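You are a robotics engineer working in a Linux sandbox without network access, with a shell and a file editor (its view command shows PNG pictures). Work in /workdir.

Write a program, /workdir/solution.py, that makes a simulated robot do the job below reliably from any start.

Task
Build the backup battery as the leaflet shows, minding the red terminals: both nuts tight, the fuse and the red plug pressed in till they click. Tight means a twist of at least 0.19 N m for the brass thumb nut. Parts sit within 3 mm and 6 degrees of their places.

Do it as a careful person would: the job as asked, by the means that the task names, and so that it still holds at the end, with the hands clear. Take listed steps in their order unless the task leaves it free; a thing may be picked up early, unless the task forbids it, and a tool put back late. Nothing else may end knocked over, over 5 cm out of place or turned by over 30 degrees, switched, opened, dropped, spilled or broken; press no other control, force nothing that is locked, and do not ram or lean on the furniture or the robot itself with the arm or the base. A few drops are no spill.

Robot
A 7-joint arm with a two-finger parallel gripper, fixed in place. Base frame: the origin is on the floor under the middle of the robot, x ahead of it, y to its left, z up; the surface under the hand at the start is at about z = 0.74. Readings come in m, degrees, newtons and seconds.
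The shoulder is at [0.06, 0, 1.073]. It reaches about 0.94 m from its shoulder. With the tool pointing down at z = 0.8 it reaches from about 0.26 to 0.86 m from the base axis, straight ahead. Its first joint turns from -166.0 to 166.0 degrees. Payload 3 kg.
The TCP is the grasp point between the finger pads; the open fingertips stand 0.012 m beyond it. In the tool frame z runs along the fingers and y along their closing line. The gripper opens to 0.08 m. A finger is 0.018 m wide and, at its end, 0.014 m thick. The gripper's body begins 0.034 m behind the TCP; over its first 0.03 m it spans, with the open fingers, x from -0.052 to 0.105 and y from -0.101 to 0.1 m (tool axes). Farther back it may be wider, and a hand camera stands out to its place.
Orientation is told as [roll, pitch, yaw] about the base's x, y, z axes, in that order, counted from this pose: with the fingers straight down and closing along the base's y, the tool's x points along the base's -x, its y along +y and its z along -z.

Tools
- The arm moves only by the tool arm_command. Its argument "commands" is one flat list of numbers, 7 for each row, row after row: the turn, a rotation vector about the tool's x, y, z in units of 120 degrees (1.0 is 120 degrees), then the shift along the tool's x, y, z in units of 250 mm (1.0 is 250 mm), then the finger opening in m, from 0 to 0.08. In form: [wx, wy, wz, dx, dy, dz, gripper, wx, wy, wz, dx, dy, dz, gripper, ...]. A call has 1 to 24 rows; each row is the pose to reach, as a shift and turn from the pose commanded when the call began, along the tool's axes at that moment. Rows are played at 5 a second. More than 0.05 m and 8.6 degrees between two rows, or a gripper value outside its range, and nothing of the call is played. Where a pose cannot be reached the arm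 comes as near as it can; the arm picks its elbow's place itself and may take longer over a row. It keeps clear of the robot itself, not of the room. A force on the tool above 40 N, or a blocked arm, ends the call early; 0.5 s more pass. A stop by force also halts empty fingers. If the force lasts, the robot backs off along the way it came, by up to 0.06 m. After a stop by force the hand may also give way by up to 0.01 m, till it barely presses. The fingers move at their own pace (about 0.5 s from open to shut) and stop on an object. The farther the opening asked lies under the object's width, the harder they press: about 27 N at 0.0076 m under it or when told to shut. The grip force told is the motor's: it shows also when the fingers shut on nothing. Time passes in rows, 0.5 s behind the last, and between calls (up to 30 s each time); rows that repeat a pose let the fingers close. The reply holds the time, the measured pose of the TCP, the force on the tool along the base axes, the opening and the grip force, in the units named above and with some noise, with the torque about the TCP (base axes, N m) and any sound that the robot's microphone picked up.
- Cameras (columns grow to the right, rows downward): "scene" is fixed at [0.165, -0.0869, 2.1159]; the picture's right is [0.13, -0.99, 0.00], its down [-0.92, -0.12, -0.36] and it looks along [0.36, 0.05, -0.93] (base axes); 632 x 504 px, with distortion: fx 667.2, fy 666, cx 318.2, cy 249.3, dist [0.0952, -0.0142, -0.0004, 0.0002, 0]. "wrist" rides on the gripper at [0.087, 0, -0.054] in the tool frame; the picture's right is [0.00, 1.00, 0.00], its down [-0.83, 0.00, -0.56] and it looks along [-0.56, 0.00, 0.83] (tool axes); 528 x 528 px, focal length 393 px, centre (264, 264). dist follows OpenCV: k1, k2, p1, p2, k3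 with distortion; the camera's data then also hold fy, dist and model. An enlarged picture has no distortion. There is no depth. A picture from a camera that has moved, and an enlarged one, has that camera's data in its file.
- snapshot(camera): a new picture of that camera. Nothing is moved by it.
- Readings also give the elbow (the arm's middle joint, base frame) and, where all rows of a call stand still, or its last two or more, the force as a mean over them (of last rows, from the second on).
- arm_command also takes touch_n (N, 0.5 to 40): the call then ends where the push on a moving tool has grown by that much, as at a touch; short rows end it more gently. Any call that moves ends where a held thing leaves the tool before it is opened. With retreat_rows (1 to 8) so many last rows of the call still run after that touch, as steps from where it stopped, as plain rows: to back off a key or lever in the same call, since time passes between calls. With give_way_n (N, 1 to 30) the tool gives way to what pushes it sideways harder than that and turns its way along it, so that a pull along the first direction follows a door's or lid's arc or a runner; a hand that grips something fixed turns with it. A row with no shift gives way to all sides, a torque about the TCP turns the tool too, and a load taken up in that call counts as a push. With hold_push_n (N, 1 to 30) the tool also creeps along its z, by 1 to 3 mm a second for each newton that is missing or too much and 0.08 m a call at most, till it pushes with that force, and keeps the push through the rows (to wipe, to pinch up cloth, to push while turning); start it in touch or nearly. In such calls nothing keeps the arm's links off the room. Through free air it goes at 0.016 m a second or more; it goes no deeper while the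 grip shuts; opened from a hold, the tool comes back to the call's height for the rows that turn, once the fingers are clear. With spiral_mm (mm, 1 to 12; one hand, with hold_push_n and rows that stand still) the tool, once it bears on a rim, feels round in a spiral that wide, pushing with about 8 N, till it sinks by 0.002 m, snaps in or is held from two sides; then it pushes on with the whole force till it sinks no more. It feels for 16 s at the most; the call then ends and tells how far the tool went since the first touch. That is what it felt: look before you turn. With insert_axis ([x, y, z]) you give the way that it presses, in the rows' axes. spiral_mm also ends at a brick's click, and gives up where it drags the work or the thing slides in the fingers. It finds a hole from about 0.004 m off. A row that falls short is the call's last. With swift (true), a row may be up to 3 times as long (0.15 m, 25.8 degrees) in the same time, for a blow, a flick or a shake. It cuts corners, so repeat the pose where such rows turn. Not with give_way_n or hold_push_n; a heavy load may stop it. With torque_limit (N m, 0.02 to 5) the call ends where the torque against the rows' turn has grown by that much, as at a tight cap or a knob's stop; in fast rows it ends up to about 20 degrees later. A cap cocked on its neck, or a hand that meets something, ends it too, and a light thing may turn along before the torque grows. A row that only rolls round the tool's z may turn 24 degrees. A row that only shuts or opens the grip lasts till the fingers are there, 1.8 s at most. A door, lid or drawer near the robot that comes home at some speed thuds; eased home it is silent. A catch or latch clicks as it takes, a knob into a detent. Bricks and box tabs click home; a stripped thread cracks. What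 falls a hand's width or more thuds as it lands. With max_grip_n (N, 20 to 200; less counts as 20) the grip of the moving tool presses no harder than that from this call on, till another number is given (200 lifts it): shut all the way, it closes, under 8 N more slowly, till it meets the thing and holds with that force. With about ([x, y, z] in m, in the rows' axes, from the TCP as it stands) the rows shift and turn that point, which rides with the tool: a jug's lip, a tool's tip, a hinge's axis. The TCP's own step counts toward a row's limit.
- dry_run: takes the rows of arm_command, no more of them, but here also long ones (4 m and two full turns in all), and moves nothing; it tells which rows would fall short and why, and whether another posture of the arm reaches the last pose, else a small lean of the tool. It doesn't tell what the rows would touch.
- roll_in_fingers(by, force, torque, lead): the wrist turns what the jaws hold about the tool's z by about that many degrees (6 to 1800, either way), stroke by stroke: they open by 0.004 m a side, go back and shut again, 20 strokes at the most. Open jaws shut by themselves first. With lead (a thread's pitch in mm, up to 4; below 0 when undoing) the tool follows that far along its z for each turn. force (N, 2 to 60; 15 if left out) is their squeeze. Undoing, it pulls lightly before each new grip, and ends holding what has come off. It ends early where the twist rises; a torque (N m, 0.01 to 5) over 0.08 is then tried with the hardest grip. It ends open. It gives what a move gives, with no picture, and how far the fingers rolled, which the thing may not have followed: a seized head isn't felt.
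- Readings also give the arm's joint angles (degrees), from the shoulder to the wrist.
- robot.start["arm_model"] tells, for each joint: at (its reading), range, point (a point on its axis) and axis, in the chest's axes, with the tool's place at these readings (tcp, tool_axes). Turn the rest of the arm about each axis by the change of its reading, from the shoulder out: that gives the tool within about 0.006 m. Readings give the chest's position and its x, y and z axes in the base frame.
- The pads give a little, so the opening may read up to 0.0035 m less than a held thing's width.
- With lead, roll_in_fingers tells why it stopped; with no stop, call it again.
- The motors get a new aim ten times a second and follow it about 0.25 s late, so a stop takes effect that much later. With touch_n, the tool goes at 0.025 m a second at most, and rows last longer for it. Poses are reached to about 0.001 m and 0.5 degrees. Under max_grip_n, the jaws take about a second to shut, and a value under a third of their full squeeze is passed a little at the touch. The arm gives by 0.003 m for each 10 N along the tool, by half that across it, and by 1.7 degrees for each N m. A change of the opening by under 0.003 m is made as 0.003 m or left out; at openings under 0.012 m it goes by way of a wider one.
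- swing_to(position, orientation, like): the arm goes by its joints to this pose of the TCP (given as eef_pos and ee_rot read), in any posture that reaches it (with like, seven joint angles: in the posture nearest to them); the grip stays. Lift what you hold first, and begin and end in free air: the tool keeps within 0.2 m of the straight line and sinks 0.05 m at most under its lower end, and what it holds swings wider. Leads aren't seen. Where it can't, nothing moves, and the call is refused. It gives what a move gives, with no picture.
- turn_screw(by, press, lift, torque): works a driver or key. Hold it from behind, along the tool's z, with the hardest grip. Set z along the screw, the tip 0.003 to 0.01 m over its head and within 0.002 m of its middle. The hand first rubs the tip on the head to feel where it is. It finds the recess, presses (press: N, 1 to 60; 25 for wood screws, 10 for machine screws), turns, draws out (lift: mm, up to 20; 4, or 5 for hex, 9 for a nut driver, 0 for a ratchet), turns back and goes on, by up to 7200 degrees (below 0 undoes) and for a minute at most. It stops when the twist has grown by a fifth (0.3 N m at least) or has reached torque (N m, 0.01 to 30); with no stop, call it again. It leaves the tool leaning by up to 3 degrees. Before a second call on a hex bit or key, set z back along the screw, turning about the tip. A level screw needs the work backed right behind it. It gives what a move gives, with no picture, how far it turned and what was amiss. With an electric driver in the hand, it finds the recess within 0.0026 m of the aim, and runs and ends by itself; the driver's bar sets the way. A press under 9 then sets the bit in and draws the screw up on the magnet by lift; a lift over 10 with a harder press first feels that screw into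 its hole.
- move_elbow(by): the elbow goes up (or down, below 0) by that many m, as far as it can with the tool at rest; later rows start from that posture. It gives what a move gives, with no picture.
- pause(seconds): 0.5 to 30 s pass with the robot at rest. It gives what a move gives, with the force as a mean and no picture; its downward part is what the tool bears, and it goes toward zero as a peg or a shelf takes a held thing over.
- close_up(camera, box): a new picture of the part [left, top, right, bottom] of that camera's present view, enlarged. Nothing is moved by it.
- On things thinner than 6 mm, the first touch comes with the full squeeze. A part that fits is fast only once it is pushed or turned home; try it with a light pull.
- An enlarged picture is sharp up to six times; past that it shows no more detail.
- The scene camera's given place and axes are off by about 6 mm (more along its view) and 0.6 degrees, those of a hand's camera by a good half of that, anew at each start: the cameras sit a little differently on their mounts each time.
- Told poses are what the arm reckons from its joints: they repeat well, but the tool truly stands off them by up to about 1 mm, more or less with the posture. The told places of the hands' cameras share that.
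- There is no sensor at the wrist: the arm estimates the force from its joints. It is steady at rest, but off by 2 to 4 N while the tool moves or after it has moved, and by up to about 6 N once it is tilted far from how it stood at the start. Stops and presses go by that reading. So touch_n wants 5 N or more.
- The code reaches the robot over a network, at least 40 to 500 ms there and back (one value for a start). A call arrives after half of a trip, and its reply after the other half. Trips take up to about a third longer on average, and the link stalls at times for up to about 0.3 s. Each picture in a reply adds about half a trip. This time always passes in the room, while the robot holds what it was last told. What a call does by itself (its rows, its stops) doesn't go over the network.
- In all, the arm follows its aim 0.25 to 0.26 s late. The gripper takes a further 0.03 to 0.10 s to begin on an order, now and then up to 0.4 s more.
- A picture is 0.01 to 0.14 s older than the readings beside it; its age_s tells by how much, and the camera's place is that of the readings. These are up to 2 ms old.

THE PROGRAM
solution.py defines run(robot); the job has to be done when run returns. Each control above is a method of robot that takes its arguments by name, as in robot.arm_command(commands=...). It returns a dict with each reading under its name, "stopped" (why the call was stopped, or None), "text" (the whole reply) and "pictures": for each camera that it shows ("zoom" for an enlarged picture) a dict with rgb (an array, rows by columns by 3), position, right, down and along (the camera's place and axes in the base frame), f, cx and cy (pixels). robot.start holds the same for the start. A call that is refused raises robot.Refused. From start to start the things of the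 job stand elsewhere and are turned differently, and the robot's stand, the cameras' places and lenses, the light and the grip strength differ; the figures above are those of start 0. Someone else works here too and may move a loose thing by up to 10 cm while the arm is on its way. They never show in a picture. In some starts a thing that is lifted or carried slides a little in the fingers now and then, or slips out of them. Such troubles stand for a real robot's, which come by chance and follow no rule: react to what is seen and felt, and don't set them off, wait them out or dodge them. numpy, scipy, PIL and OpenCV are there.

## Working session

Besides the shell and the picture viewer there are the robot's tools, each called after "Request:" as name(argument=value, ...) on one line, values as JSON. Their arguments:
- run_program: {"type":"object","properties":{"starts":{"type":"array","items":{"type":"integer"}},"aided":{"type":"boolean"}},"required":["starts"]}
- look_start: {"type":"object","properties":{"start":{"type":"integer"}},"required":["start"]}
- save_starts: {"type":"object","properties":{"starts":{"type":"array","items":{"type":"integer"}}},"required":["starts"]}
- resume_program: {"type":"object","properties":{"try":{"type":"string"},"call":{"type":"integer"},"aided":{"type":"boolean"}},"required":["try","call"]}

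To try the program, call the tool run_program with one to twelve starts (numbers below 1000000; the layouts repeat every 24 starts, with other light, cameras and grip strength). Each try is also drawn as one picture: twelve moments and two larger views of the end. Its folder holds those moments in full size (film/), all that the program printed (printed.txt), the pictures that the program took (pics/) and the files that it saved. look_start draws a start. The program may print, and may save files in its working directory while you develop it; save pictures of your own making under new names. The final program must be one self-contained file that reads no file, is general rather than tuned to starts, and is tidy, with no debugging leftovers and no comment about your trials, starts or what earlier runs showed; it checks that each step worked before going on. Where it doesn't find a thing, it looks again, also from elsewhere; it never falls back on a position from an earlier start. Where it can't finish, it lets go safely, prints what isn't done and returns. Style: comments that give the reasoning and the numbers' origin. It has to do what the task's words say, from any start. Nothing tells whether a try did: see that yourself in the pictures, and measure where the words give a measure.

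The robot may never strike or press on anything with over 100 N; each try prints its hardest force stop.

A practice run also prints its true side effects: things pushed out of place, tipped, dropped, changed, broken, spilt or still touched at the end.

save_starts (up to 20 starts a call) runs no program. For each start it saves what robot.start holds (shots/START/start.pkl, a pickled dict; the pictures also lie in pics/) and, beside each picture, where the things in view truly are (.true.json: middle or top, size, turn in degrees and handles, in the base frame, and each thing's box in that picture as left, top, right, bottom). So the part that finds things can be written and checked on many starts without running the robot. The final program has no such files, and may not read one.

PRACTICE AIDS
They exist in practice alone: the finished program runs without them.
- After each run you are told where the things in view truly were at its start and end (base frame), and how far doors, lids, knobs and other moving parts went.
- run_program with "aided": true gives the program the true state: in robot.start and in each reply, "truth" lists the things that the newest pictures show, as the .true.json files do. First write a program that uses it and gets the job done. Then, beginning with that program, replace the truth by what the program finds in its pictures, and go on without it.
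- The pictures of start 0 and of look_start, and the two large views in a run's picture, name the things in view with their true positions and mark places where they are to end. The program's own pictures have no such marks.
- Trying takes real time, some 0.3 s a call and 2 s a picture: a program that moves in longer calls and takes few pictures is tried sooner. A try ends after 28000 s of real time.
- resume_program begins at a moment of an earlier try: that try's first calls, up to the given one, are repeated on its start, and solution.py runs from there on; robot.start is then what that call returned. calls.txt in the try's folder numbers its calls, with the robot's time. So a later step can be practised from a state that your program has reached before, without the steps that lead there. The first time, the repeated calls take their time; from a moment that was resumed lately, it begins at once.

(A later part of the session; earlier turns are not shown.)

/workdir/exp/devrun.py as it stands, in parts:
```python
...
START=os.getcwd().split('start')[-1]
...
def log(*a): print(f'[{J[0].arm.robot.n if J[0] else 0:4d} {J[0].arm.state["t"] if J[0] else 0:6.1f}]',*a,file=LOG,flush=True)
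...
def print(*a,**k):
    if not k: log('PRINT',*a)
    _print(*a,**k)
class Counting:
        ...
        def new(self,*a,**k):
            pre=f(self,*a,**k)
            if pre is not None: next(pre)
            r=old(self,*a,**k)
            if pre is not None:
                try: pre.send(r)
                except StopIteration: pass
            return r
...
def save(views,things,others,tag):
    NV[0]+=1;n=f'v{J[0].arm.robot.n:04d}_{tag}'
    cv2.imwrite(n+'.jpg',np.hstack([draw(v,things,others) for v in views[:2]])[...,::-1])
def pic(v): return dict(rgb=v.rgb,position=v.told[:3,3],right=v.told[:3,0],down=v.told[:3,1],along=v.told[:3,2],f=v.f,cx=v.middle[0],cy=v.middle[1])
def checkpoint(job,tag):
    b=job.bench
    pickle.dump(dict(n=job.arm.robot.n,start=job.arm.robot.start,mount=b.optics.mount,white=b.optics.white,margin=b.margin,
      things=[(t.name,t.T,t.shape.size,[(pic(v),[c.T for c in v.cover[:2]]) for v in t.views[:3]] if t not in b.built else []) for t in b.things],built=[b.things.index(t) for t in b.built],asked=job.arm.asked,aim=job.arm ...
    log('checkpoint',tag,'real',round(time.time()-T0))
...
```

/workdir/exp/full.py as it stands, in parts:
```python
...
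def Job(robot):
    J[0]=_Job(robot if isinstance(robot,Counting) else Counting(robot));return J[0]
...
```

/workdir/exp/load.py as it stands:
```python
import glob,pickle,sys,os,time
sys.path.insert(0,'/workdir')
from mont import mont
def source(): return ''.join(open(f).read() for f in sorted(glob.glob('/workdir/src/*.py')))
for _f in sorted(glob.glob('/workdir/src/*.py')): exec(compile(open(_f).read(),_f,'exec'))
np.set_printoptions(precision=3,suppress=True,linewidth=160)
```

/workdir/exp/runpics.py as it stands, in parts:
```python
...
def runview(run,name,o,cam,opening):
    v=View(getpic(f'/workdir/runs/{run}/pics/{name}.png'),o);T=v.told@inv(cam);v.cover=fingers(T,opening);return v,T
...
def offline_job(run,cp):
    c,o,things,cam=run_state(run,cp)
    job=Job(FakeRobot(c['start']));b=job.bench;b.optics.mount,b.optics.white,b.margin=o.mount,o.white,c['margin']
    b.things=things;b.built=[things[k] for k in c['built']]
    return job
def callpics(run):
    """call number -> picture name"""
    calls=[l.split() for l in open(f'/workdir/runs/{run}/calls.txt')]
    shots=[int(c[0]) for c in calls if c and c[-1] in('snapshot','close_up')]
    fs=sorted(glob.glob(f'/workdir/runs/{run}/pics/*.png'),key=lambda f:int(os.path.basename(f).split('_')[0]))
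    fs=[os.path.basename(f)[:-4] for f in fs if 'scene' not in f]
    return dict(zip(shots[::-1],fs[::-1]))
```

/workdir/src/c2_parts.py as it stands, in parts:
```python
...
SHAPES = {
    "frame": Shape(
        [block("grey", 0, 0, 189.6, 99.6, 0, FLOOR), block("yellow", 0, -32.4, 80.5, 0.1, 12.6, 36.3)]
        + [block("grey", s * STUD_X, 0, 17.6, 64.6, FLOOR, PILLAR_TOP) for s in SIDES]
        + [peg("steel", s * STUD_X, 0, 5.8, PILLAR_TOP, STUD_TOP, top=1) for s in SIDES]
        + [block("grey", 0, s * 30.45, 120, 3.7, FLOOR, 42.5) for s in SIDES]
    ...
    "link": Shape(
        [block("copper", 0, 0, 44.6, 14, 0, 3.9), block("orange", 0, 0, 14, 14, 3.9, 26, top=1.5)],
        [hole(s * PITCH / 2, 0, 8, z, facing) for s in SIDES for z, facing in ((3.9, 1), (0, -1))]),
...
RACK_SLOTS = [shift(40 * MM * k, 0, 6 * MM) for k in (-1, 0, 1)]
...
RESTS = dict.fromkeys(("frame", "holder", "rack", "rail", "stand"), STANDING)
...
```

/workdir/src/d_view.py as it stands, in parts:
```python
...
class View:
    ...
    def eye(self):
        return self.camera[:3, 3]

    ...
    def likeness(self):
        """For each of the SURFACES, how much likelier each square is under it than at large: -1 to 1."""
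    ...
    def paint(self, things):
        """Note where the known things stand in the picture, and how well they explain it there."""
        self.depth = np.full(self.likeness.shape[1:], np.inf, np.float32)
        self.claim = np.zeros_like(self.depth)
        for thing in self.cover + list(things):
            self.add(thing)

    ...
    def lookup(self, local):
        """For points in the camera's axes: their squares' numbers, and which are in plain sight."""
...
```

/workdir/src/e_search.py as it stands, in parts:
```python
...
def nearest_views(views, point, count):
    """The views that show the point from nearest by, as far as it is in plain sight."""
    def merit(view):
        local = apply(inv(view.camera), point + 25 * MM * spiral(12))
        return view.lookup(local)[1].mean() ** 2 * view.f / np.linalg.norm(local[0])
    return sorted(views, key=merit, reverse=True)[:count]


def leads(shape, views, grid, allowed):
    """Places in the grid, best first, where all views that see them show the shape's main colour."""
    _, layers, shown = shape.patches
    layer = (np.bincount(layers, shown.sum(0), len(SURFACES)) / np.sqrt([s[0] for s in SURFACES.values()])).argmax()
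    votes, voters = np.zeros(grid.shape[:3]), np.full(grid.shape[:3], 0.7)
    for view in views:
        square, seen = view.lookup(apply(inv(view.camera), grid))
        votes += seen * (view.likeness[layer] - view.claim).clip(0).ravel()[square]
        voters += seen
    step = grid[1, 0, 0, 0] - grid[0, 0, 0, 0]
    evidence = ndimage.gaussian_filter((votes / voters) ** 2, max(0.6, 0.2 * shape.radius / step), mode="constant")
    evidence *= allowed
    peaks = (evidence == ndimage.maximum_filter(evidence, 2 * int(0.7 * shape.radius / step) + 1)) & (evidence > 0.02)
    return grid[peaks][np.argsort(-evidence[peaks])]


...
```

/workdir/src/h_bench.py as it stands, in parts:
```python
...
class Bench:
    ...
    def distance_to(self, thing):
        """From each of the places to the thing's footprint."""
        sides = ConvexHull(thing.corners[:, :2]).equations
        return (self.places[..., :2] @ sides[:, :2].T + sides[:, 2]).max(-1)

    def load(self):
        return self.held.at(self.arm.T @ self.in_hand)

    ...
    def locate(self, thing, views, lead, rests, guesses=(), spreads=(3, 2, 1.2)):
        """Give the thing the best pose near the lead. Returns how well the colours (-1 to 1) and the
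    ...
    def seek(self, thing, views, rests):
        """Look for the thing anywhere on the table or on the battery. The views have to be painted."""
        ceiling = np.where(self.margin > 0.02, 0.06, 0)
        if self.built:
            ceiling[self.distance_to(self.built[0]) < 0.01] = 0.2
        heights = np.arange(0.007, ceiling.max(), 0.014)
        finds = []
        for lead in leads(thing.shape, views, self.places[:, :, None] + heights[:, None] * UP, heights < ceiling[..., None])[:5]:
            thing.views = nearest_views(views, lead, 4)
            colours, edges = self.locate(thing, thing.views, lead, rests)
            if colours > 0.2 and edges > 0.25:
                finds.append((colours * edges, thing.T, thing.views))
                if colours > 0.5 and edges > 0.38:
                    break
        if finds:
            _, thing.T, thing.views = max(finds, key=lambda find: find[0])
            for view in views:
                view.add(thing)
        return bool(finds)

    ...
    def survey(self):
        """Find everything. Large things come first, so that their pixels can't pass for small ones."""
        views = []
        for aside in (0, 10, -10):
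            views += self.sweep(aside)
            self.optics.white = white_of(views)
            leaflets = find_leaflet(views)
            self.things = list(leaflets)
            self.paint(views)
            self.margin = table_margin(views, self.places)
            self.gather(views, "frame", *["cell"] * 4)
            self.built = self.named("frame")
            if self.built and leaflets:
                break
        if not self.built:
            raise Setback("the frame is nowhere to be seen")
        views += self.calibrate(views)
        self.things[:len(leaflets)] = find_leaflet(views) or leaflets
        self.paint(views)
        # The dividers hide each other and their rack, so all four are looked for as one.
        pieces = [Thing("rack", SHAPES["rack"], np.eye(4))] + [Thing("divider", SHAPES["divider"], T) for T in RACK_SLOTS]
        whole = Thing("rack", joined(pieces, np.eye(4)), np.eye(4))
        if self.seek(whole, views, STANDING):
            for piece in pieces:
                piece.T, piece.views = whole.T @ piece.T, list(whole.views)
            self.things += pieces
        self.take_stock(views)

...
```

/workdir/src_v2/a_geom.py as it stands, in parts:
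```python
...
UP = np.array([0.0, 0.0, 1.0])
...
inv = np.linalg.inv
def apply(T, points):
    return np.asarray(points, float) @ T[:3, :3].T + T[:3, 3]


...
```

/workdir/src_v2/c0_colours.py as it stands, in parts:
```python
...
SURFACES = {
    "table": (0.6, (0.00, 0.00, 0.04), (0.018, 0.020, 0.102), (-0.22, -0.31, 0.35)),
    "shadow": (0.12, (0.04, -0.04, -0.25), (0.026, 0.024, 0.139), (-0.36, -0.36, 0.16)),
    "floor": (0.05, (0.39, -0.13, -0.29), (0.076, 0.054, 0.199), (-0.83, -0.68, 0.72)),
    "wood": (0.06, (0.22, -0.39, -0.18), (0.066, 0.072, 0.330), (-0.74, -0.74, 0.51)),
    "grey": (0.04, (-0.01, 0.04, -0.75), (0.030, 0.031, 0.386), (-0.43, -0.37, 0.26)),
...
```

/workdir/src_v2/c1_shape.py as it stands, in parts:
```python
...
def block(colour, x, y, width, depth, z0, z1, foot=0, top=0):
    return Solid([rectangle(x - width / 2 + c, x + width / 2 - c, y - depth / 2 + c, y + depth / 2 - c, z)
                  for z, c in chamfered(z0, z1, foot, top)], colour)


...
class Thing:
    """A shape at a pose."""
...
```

View /workdir/runs/026_start0/film.png

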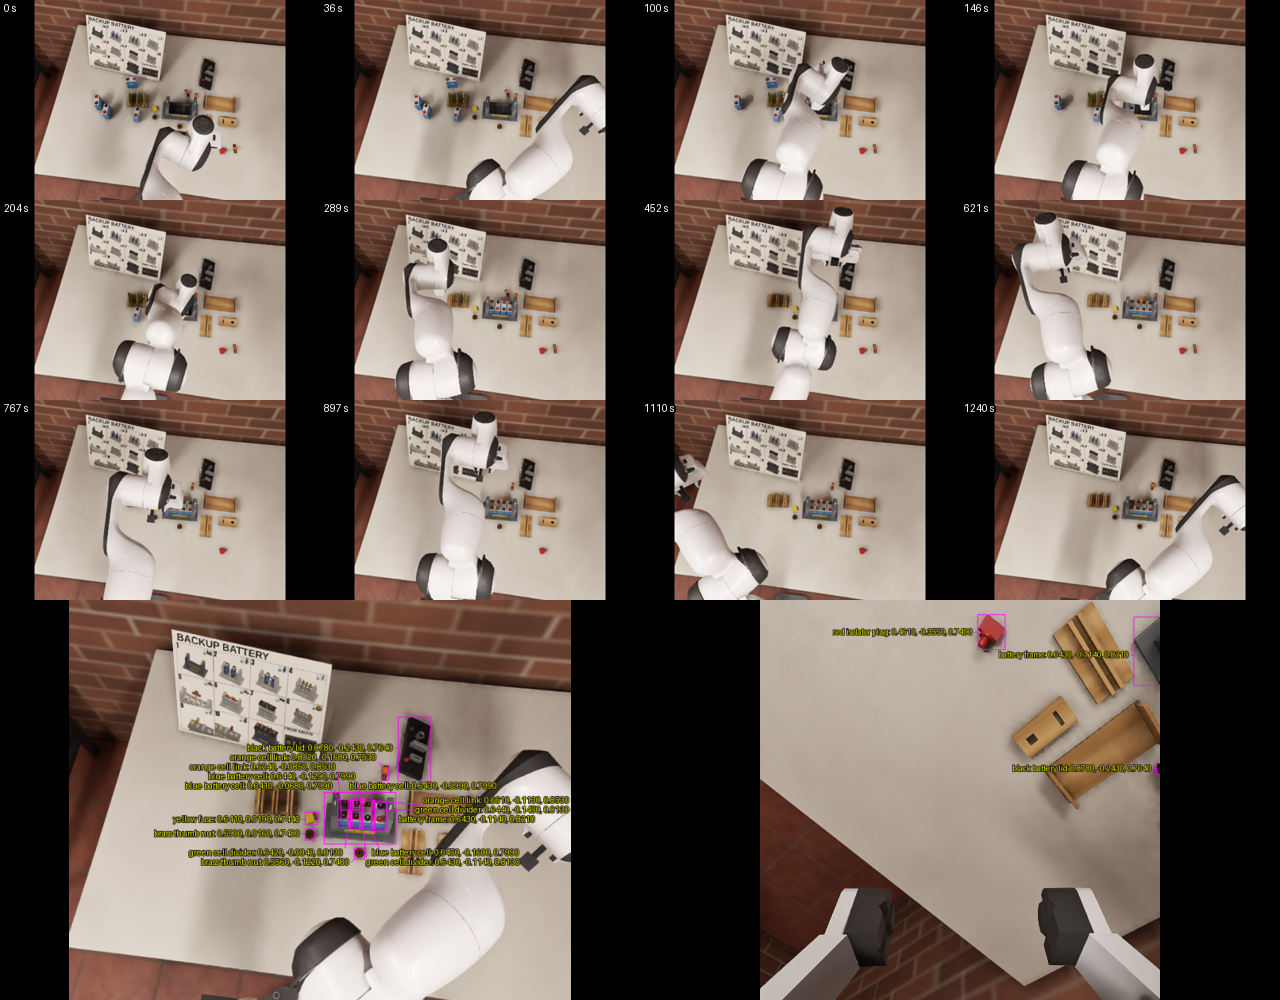

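```bash
cd /workdir; cat src/c0_colours.py; ls exp tmp; cat > tmp/t1.py <<'E'
exec(open('/workdir/exp/load.py').read());exec(open('/workdir/exp/runpics.py').read());exec(open('/workdir/exp/dev.py').read())
run='026_start0'
job=offline_job(run,0);b=job.bench;cp=callpics(run)
views=[runview(run,cp[n],b.optics,b.camera,.08)[0] for n in sorted(cp) if n<=45]
print(len(views))
b.things=[t for t in b.things if t.name in('leaflet','frame','cell','rack','divider','lid','fuse','plug')]
b.paint(views)
for i in range(3):
    th=Thing('link',SHAPES['link'],np.eye(4))
    ceiling = np.where(b.margin > 0.02, 0.06, 0)
    ceiling[b.distance_to(b.built[0]) < 0.01] = 0.2
    heights = np.arange(0.007, ceiling.max(), 0.014)
    L=leads(th.shape, views, b.places[:, :, None] + heights[:, None] * UP, heights < ceiling[..., None])
    print(L[:12])
    for lead in L[:8]:
        th.views=nearest_views(views,lead,4);print(lead,b.locate(th,th.views,lead,RESTS['link']),th.middle)
    break
E
python3 tmp/t1.py
```

```text
# ---------------------------------------------------------------- colours
# Each surface as a heavy-tailed cloud in (log red/green, log blue/green, log brightness), with the
# table top as white. Per surface: its share of a picture, then the cloud's middle, spreads and
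# correlations, measured on pictures of the parts in light and shade.

SURFACES = {
    "table": (0.6, (0.00, 0.00, 0.04), (0.018, 0.020, 0.102), (-0.22, -0.31, 0.35)),
    "shadow": (0.12, (0.04, -0.04, -0.25), (0.026, 0.024, 0.139), (-0.36, -0.36, 0.16)),
    "floor": (0.05, (0.39, -0.13, -0.29), (0.076, 0.054, 0.199), (-0.83, -0.68, 0.72)),
    "wood": (0.06, (0.22, -0.39, -0.18), (0.066, 0.072, 0.330), (-0.74, -0.74, 0.51)),
    "grey": (0.04, (-0.01, 0.04, -0.75), (0.030, 0.031, 0.386), (-0.43, -0.37, 0.26)),
    "black": (0.02, (0.06, 0.00, -1.46), (0.044, 0.037, 0.280), (-0.30, -0.49, 0.30)),
    "blue": (0.02, (-0.34, 0.33, -0.33), (0.115, 0.072, 0.237), (-0.91, -0.23, 0.17)),
    "green": (0.01, (-0.06, -0.63, -0.71), (0.049, 0.100, 0.302), (0.10, -0.33, 0.62)),
    "white": (0.005, (-0.01, 0.04, 0.03), (0.019, 0.018, 0.127), (-0.17, -0.45, 0.29)),
    "silver": (0.005, (-0.01, 0.04, -0.45), (0.023, 0.021, 0.306), (-0.30, -0.35, 0.36)),
    "steel": (0.005, (0.07, -0.02, -0.42), (0.057, 0.036, 0.305), (-0.69, -0.40, 0.50)),
    "red": (0.004, (1.01, -0.05, -0.08), (0.265, 0.050, 0.224), (-0.81, -0.51, 0.56)),
    "yellow": (0.004, (0.09, -1.05, 0.10), (0.031, 0.085, 0.117), (0.22, -0.58, -0.34)),
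    "orange": (0.003, (0.59, -0.64, -0.04), (0.094, 0.167, 0.207), (-0.57, -0.62, -0.09)),
    "copper": (0.003, (0.56, -0.40, -0.59), (0.308, 0.219, 0.475), (-0.88, -0.36, 0.12)),
    "brass": (0.003, (0.35, -0.89, -0.52), (0.109, 0.129, 0.353), (-0.44, -0.77, 0.17)),
}
SURFACE_NUMBER = {name: k for k, name in enumerate(SURFACES)}
GLOSSY = ("steel", "orange", "copper", "brass")

exp:
base0.py
base1.py
dev.py
devrun.py
dimfit.py
dims.py
fitcol.py
fitdims.py
full.py
hooks.py
label.py
load.py
ortho.py
runpics.py

tmp:
a.png
a.py
b.png
colours0.pkl
colours1.pkl
fit0.pkl
fit1.pkl
fit2.pkl
leaf_0.pkl
leaf_1.pkl
leaf_27.pkl
leaf_31.pkl
leaf_35.pkl
leaf_6.pkl
leaf_8.pkl
log.txt
m.jpg
m.png
show.py
survey_0.pkl
survey_1.pkl
survey_27.pkl
survey_31.pkl
survey_35.pkl
survey_6.pkl
survey_8.pkl
surveyfit_0.pkl
surveyfit_1.pkl
surveyfit_27.pkl
surveyfit_31.pkl
surveyfit_35.pkl
surveyfit_6.pkl
surveyfit_8.pkl
sv_0.pkl
sv_3.pkl
t.py
t2.py
t3.py
t4.py
t5.py
t6.py
t7.py
t8.py
v.py
views0.pkl
views1.pkl
x.py
x_nut.py
15
[[ 0.822  0.554  0.789]
 [ 0.724  0.557  0.789]
 [ 0.752  0.556  0.789]
 [ 0.749 -0.144  0.747]
 [ 0.948  0.558  0.789]
 [ 1.07  -0.187  0.789]
 [ 1.081  0.548  0.789]
 [ 1.011  0.557  0.789]
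 [ 0.927  0.552  0.789]
 [ 0.702  0.55   0.789]
 [ 1.062 -0.502  0.789]
 [ 1.069 -0.236  0.789]]
[0.822 0.554 0.789] (np.float64(0.7677372586954653), 0.0940052332911651) [0.819 0.562 0.796]
[0.724 0.557 0.789] (np.float64(0.7280600134609133), 0.18955384637903241) [0.712 0.558 0.796]
[0.752 0.556 0.789] (np.float64(0.7580221791153885), 0.09813547326127735) [0.745 0.559 0.803]
[ 0.749 -0.144  0.747] (np.float64(0.8370127112237153), 0.6534625049451644) [ 0.756 -0.143  0.753]
[0.948 0.558 0.789] (np.float64(0.7858233542170873), 0.06576790004115515) [0.962 0.576 0.804]
[ 1.07  -0.187  0.789] (np.float64(0.8129667639069119), 0.076560420229657) [ 1.078 -0.202  0.794]
[1.081 0.548 0.789] (np.float64(0.8277451775537344), 0.09020933655014955) [1.081 0.548 0.802]
[1.011 0.557 0.789] (np.float64(0.7490876517231598), 0.10959199051493113) [1.007 0.56  0.799]
```

```bash
cd /workdir/runs/026_start0; python3 - <<'E'
from PIL import Image
fs=['v0402_lost.jpg','v0418_bat.jpg','v0305_ver.jpg']
ims=[Image.open(f) for f in fs];print([i.size for i in ims])
W=max(i.size[0] for i in ims);H=sum(i.size[1] for i in ims)
m=Image.new('RGB',(W,H));y=0
for i in ims: m.paste(i,(0,y));y+=i.size[1]
m.save('/workdir/tmp/m.jpg',quality=90)
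E
```

```text
[(1056, 528), (1056, 528), (1056, 528)]
```

View /workdir/tmp/m.jpg

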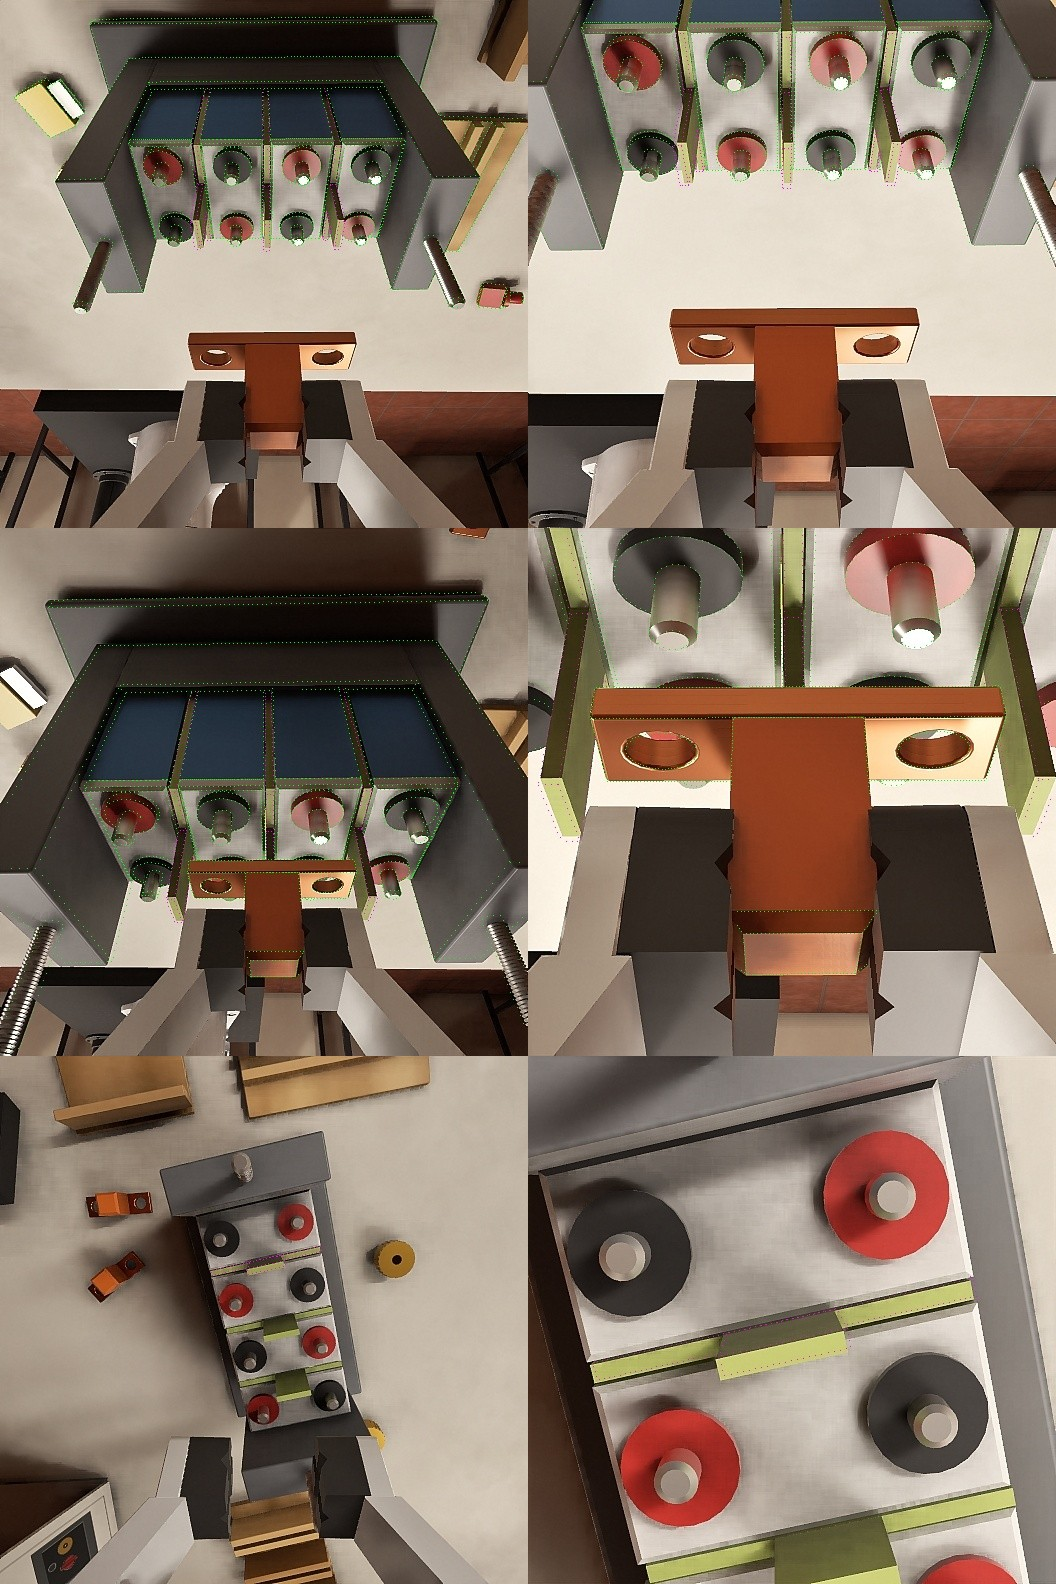

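```bash
cd /workdir; python3 - <<'E'
import re
def sub(f,a,b,n=1):
    s=open(f).read();assert s.count(a)>=1,(f,a);s=s.replace(a,b) if n==0 else s.replace(a,b,n);open(f,'w').write(s)
sub('src/e_search.py','''    """Places in the grid, best first, where all views that see them show the shape's main colour."""
    _, layers, shown = shape.patches
    layer = (np.bincount(layers, shown.sum(0), len(SURFACES)) / np.sqrt([s[0] for s in SURFACES.values()])).argmax()
    votes, voters = np.zeros(grid.shape[:3]), np.full(grid.shape[:3], 0.7)
    for view in views:
        square, seen = view.lookup(apply(inv(view.camera), grid))
        votes += seen * (view.likeness[layer] - view.claim).clip(0).ravel()[square]
        voters += seen
''','''    """Places in the grid, best first, where all views that see them show the colour of the shape's first solid."""
    votes, voters = np.zeros(grid.shape[:3]), np.full(grid.shape[:3], 0.7)
    for view in views:
        square, seen = view.lookup(apply(inv(view.camera), grid[allowed]))
        votes[allowed] += seen * (view.likeness[shape.layers[0]] - view.claim).clip(0).ravel()[square]
        voters[allowed] += seen
''')
sub('src/c2_parts.py','''[block("copper", 0, 0, 44.6, 14, 0, 3.9), block("orange", 0, 0, 14, 14, 3.9, 26, top=1.5)]''','''[block("orange", 0, 0, 14, 14, 3.9, 26, top=1.5), block("copper", 0, 0, 44.6, 14, 0, 3.9)]''')
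sub('src/h_bench.py','''        ceiling = np.where(self.margin > 0.02, 0.06, 0)
''','''        ceiling = (0.4 * self.margin).clip(0, 0.06)  # higher up, the room would show past the table's edge
''')
sub('src/h_bench.py','''[Thing("rack", SHAPES["rack"], np.eye(4))] + [Thing("divider", SHAPES["divider"], T) for T in RACK_SLOTS]''','''[Thing("divider", SHAPES["divider"], T) for T in RACK_SLOTS] + [Thing("rack", SHAPES["rack"], np.eye(4))]''')
E
cat > tmp/x.py <<'E'
def run(robot):
    job=Job(robot);b=job.bench;rec=[];truth=list(robot.start.get('truth',[]))
    old=b.look
    def look(*a,**k):
        v=old(*a,**k);rec.append(dict(pic=pic(v[0]),T=job.arm.T,q=job.arm.q))
        for t in job.arm.robot.truth or []:
            if not any(u['name']==t['name'] and np.linalg.norm(np.subtract(u['centre'],t['centre']))<.004 for u in truth): truth.append(t)
        return v
    b.look=look
    try: b.survey()
    except Exception: log(traceback.format_exc())
    pickle.dump(dict(start=robot.start,rec=rec,truth=truth),open(f'/workdir/tmp/sv_{START}.pkl','wb'))
    checkpoint(job,'0')
E
python3 build.py exp/devrun.py exp/hooks.py exp/full.py tmp/x.py
```

```text
2050 lines
```

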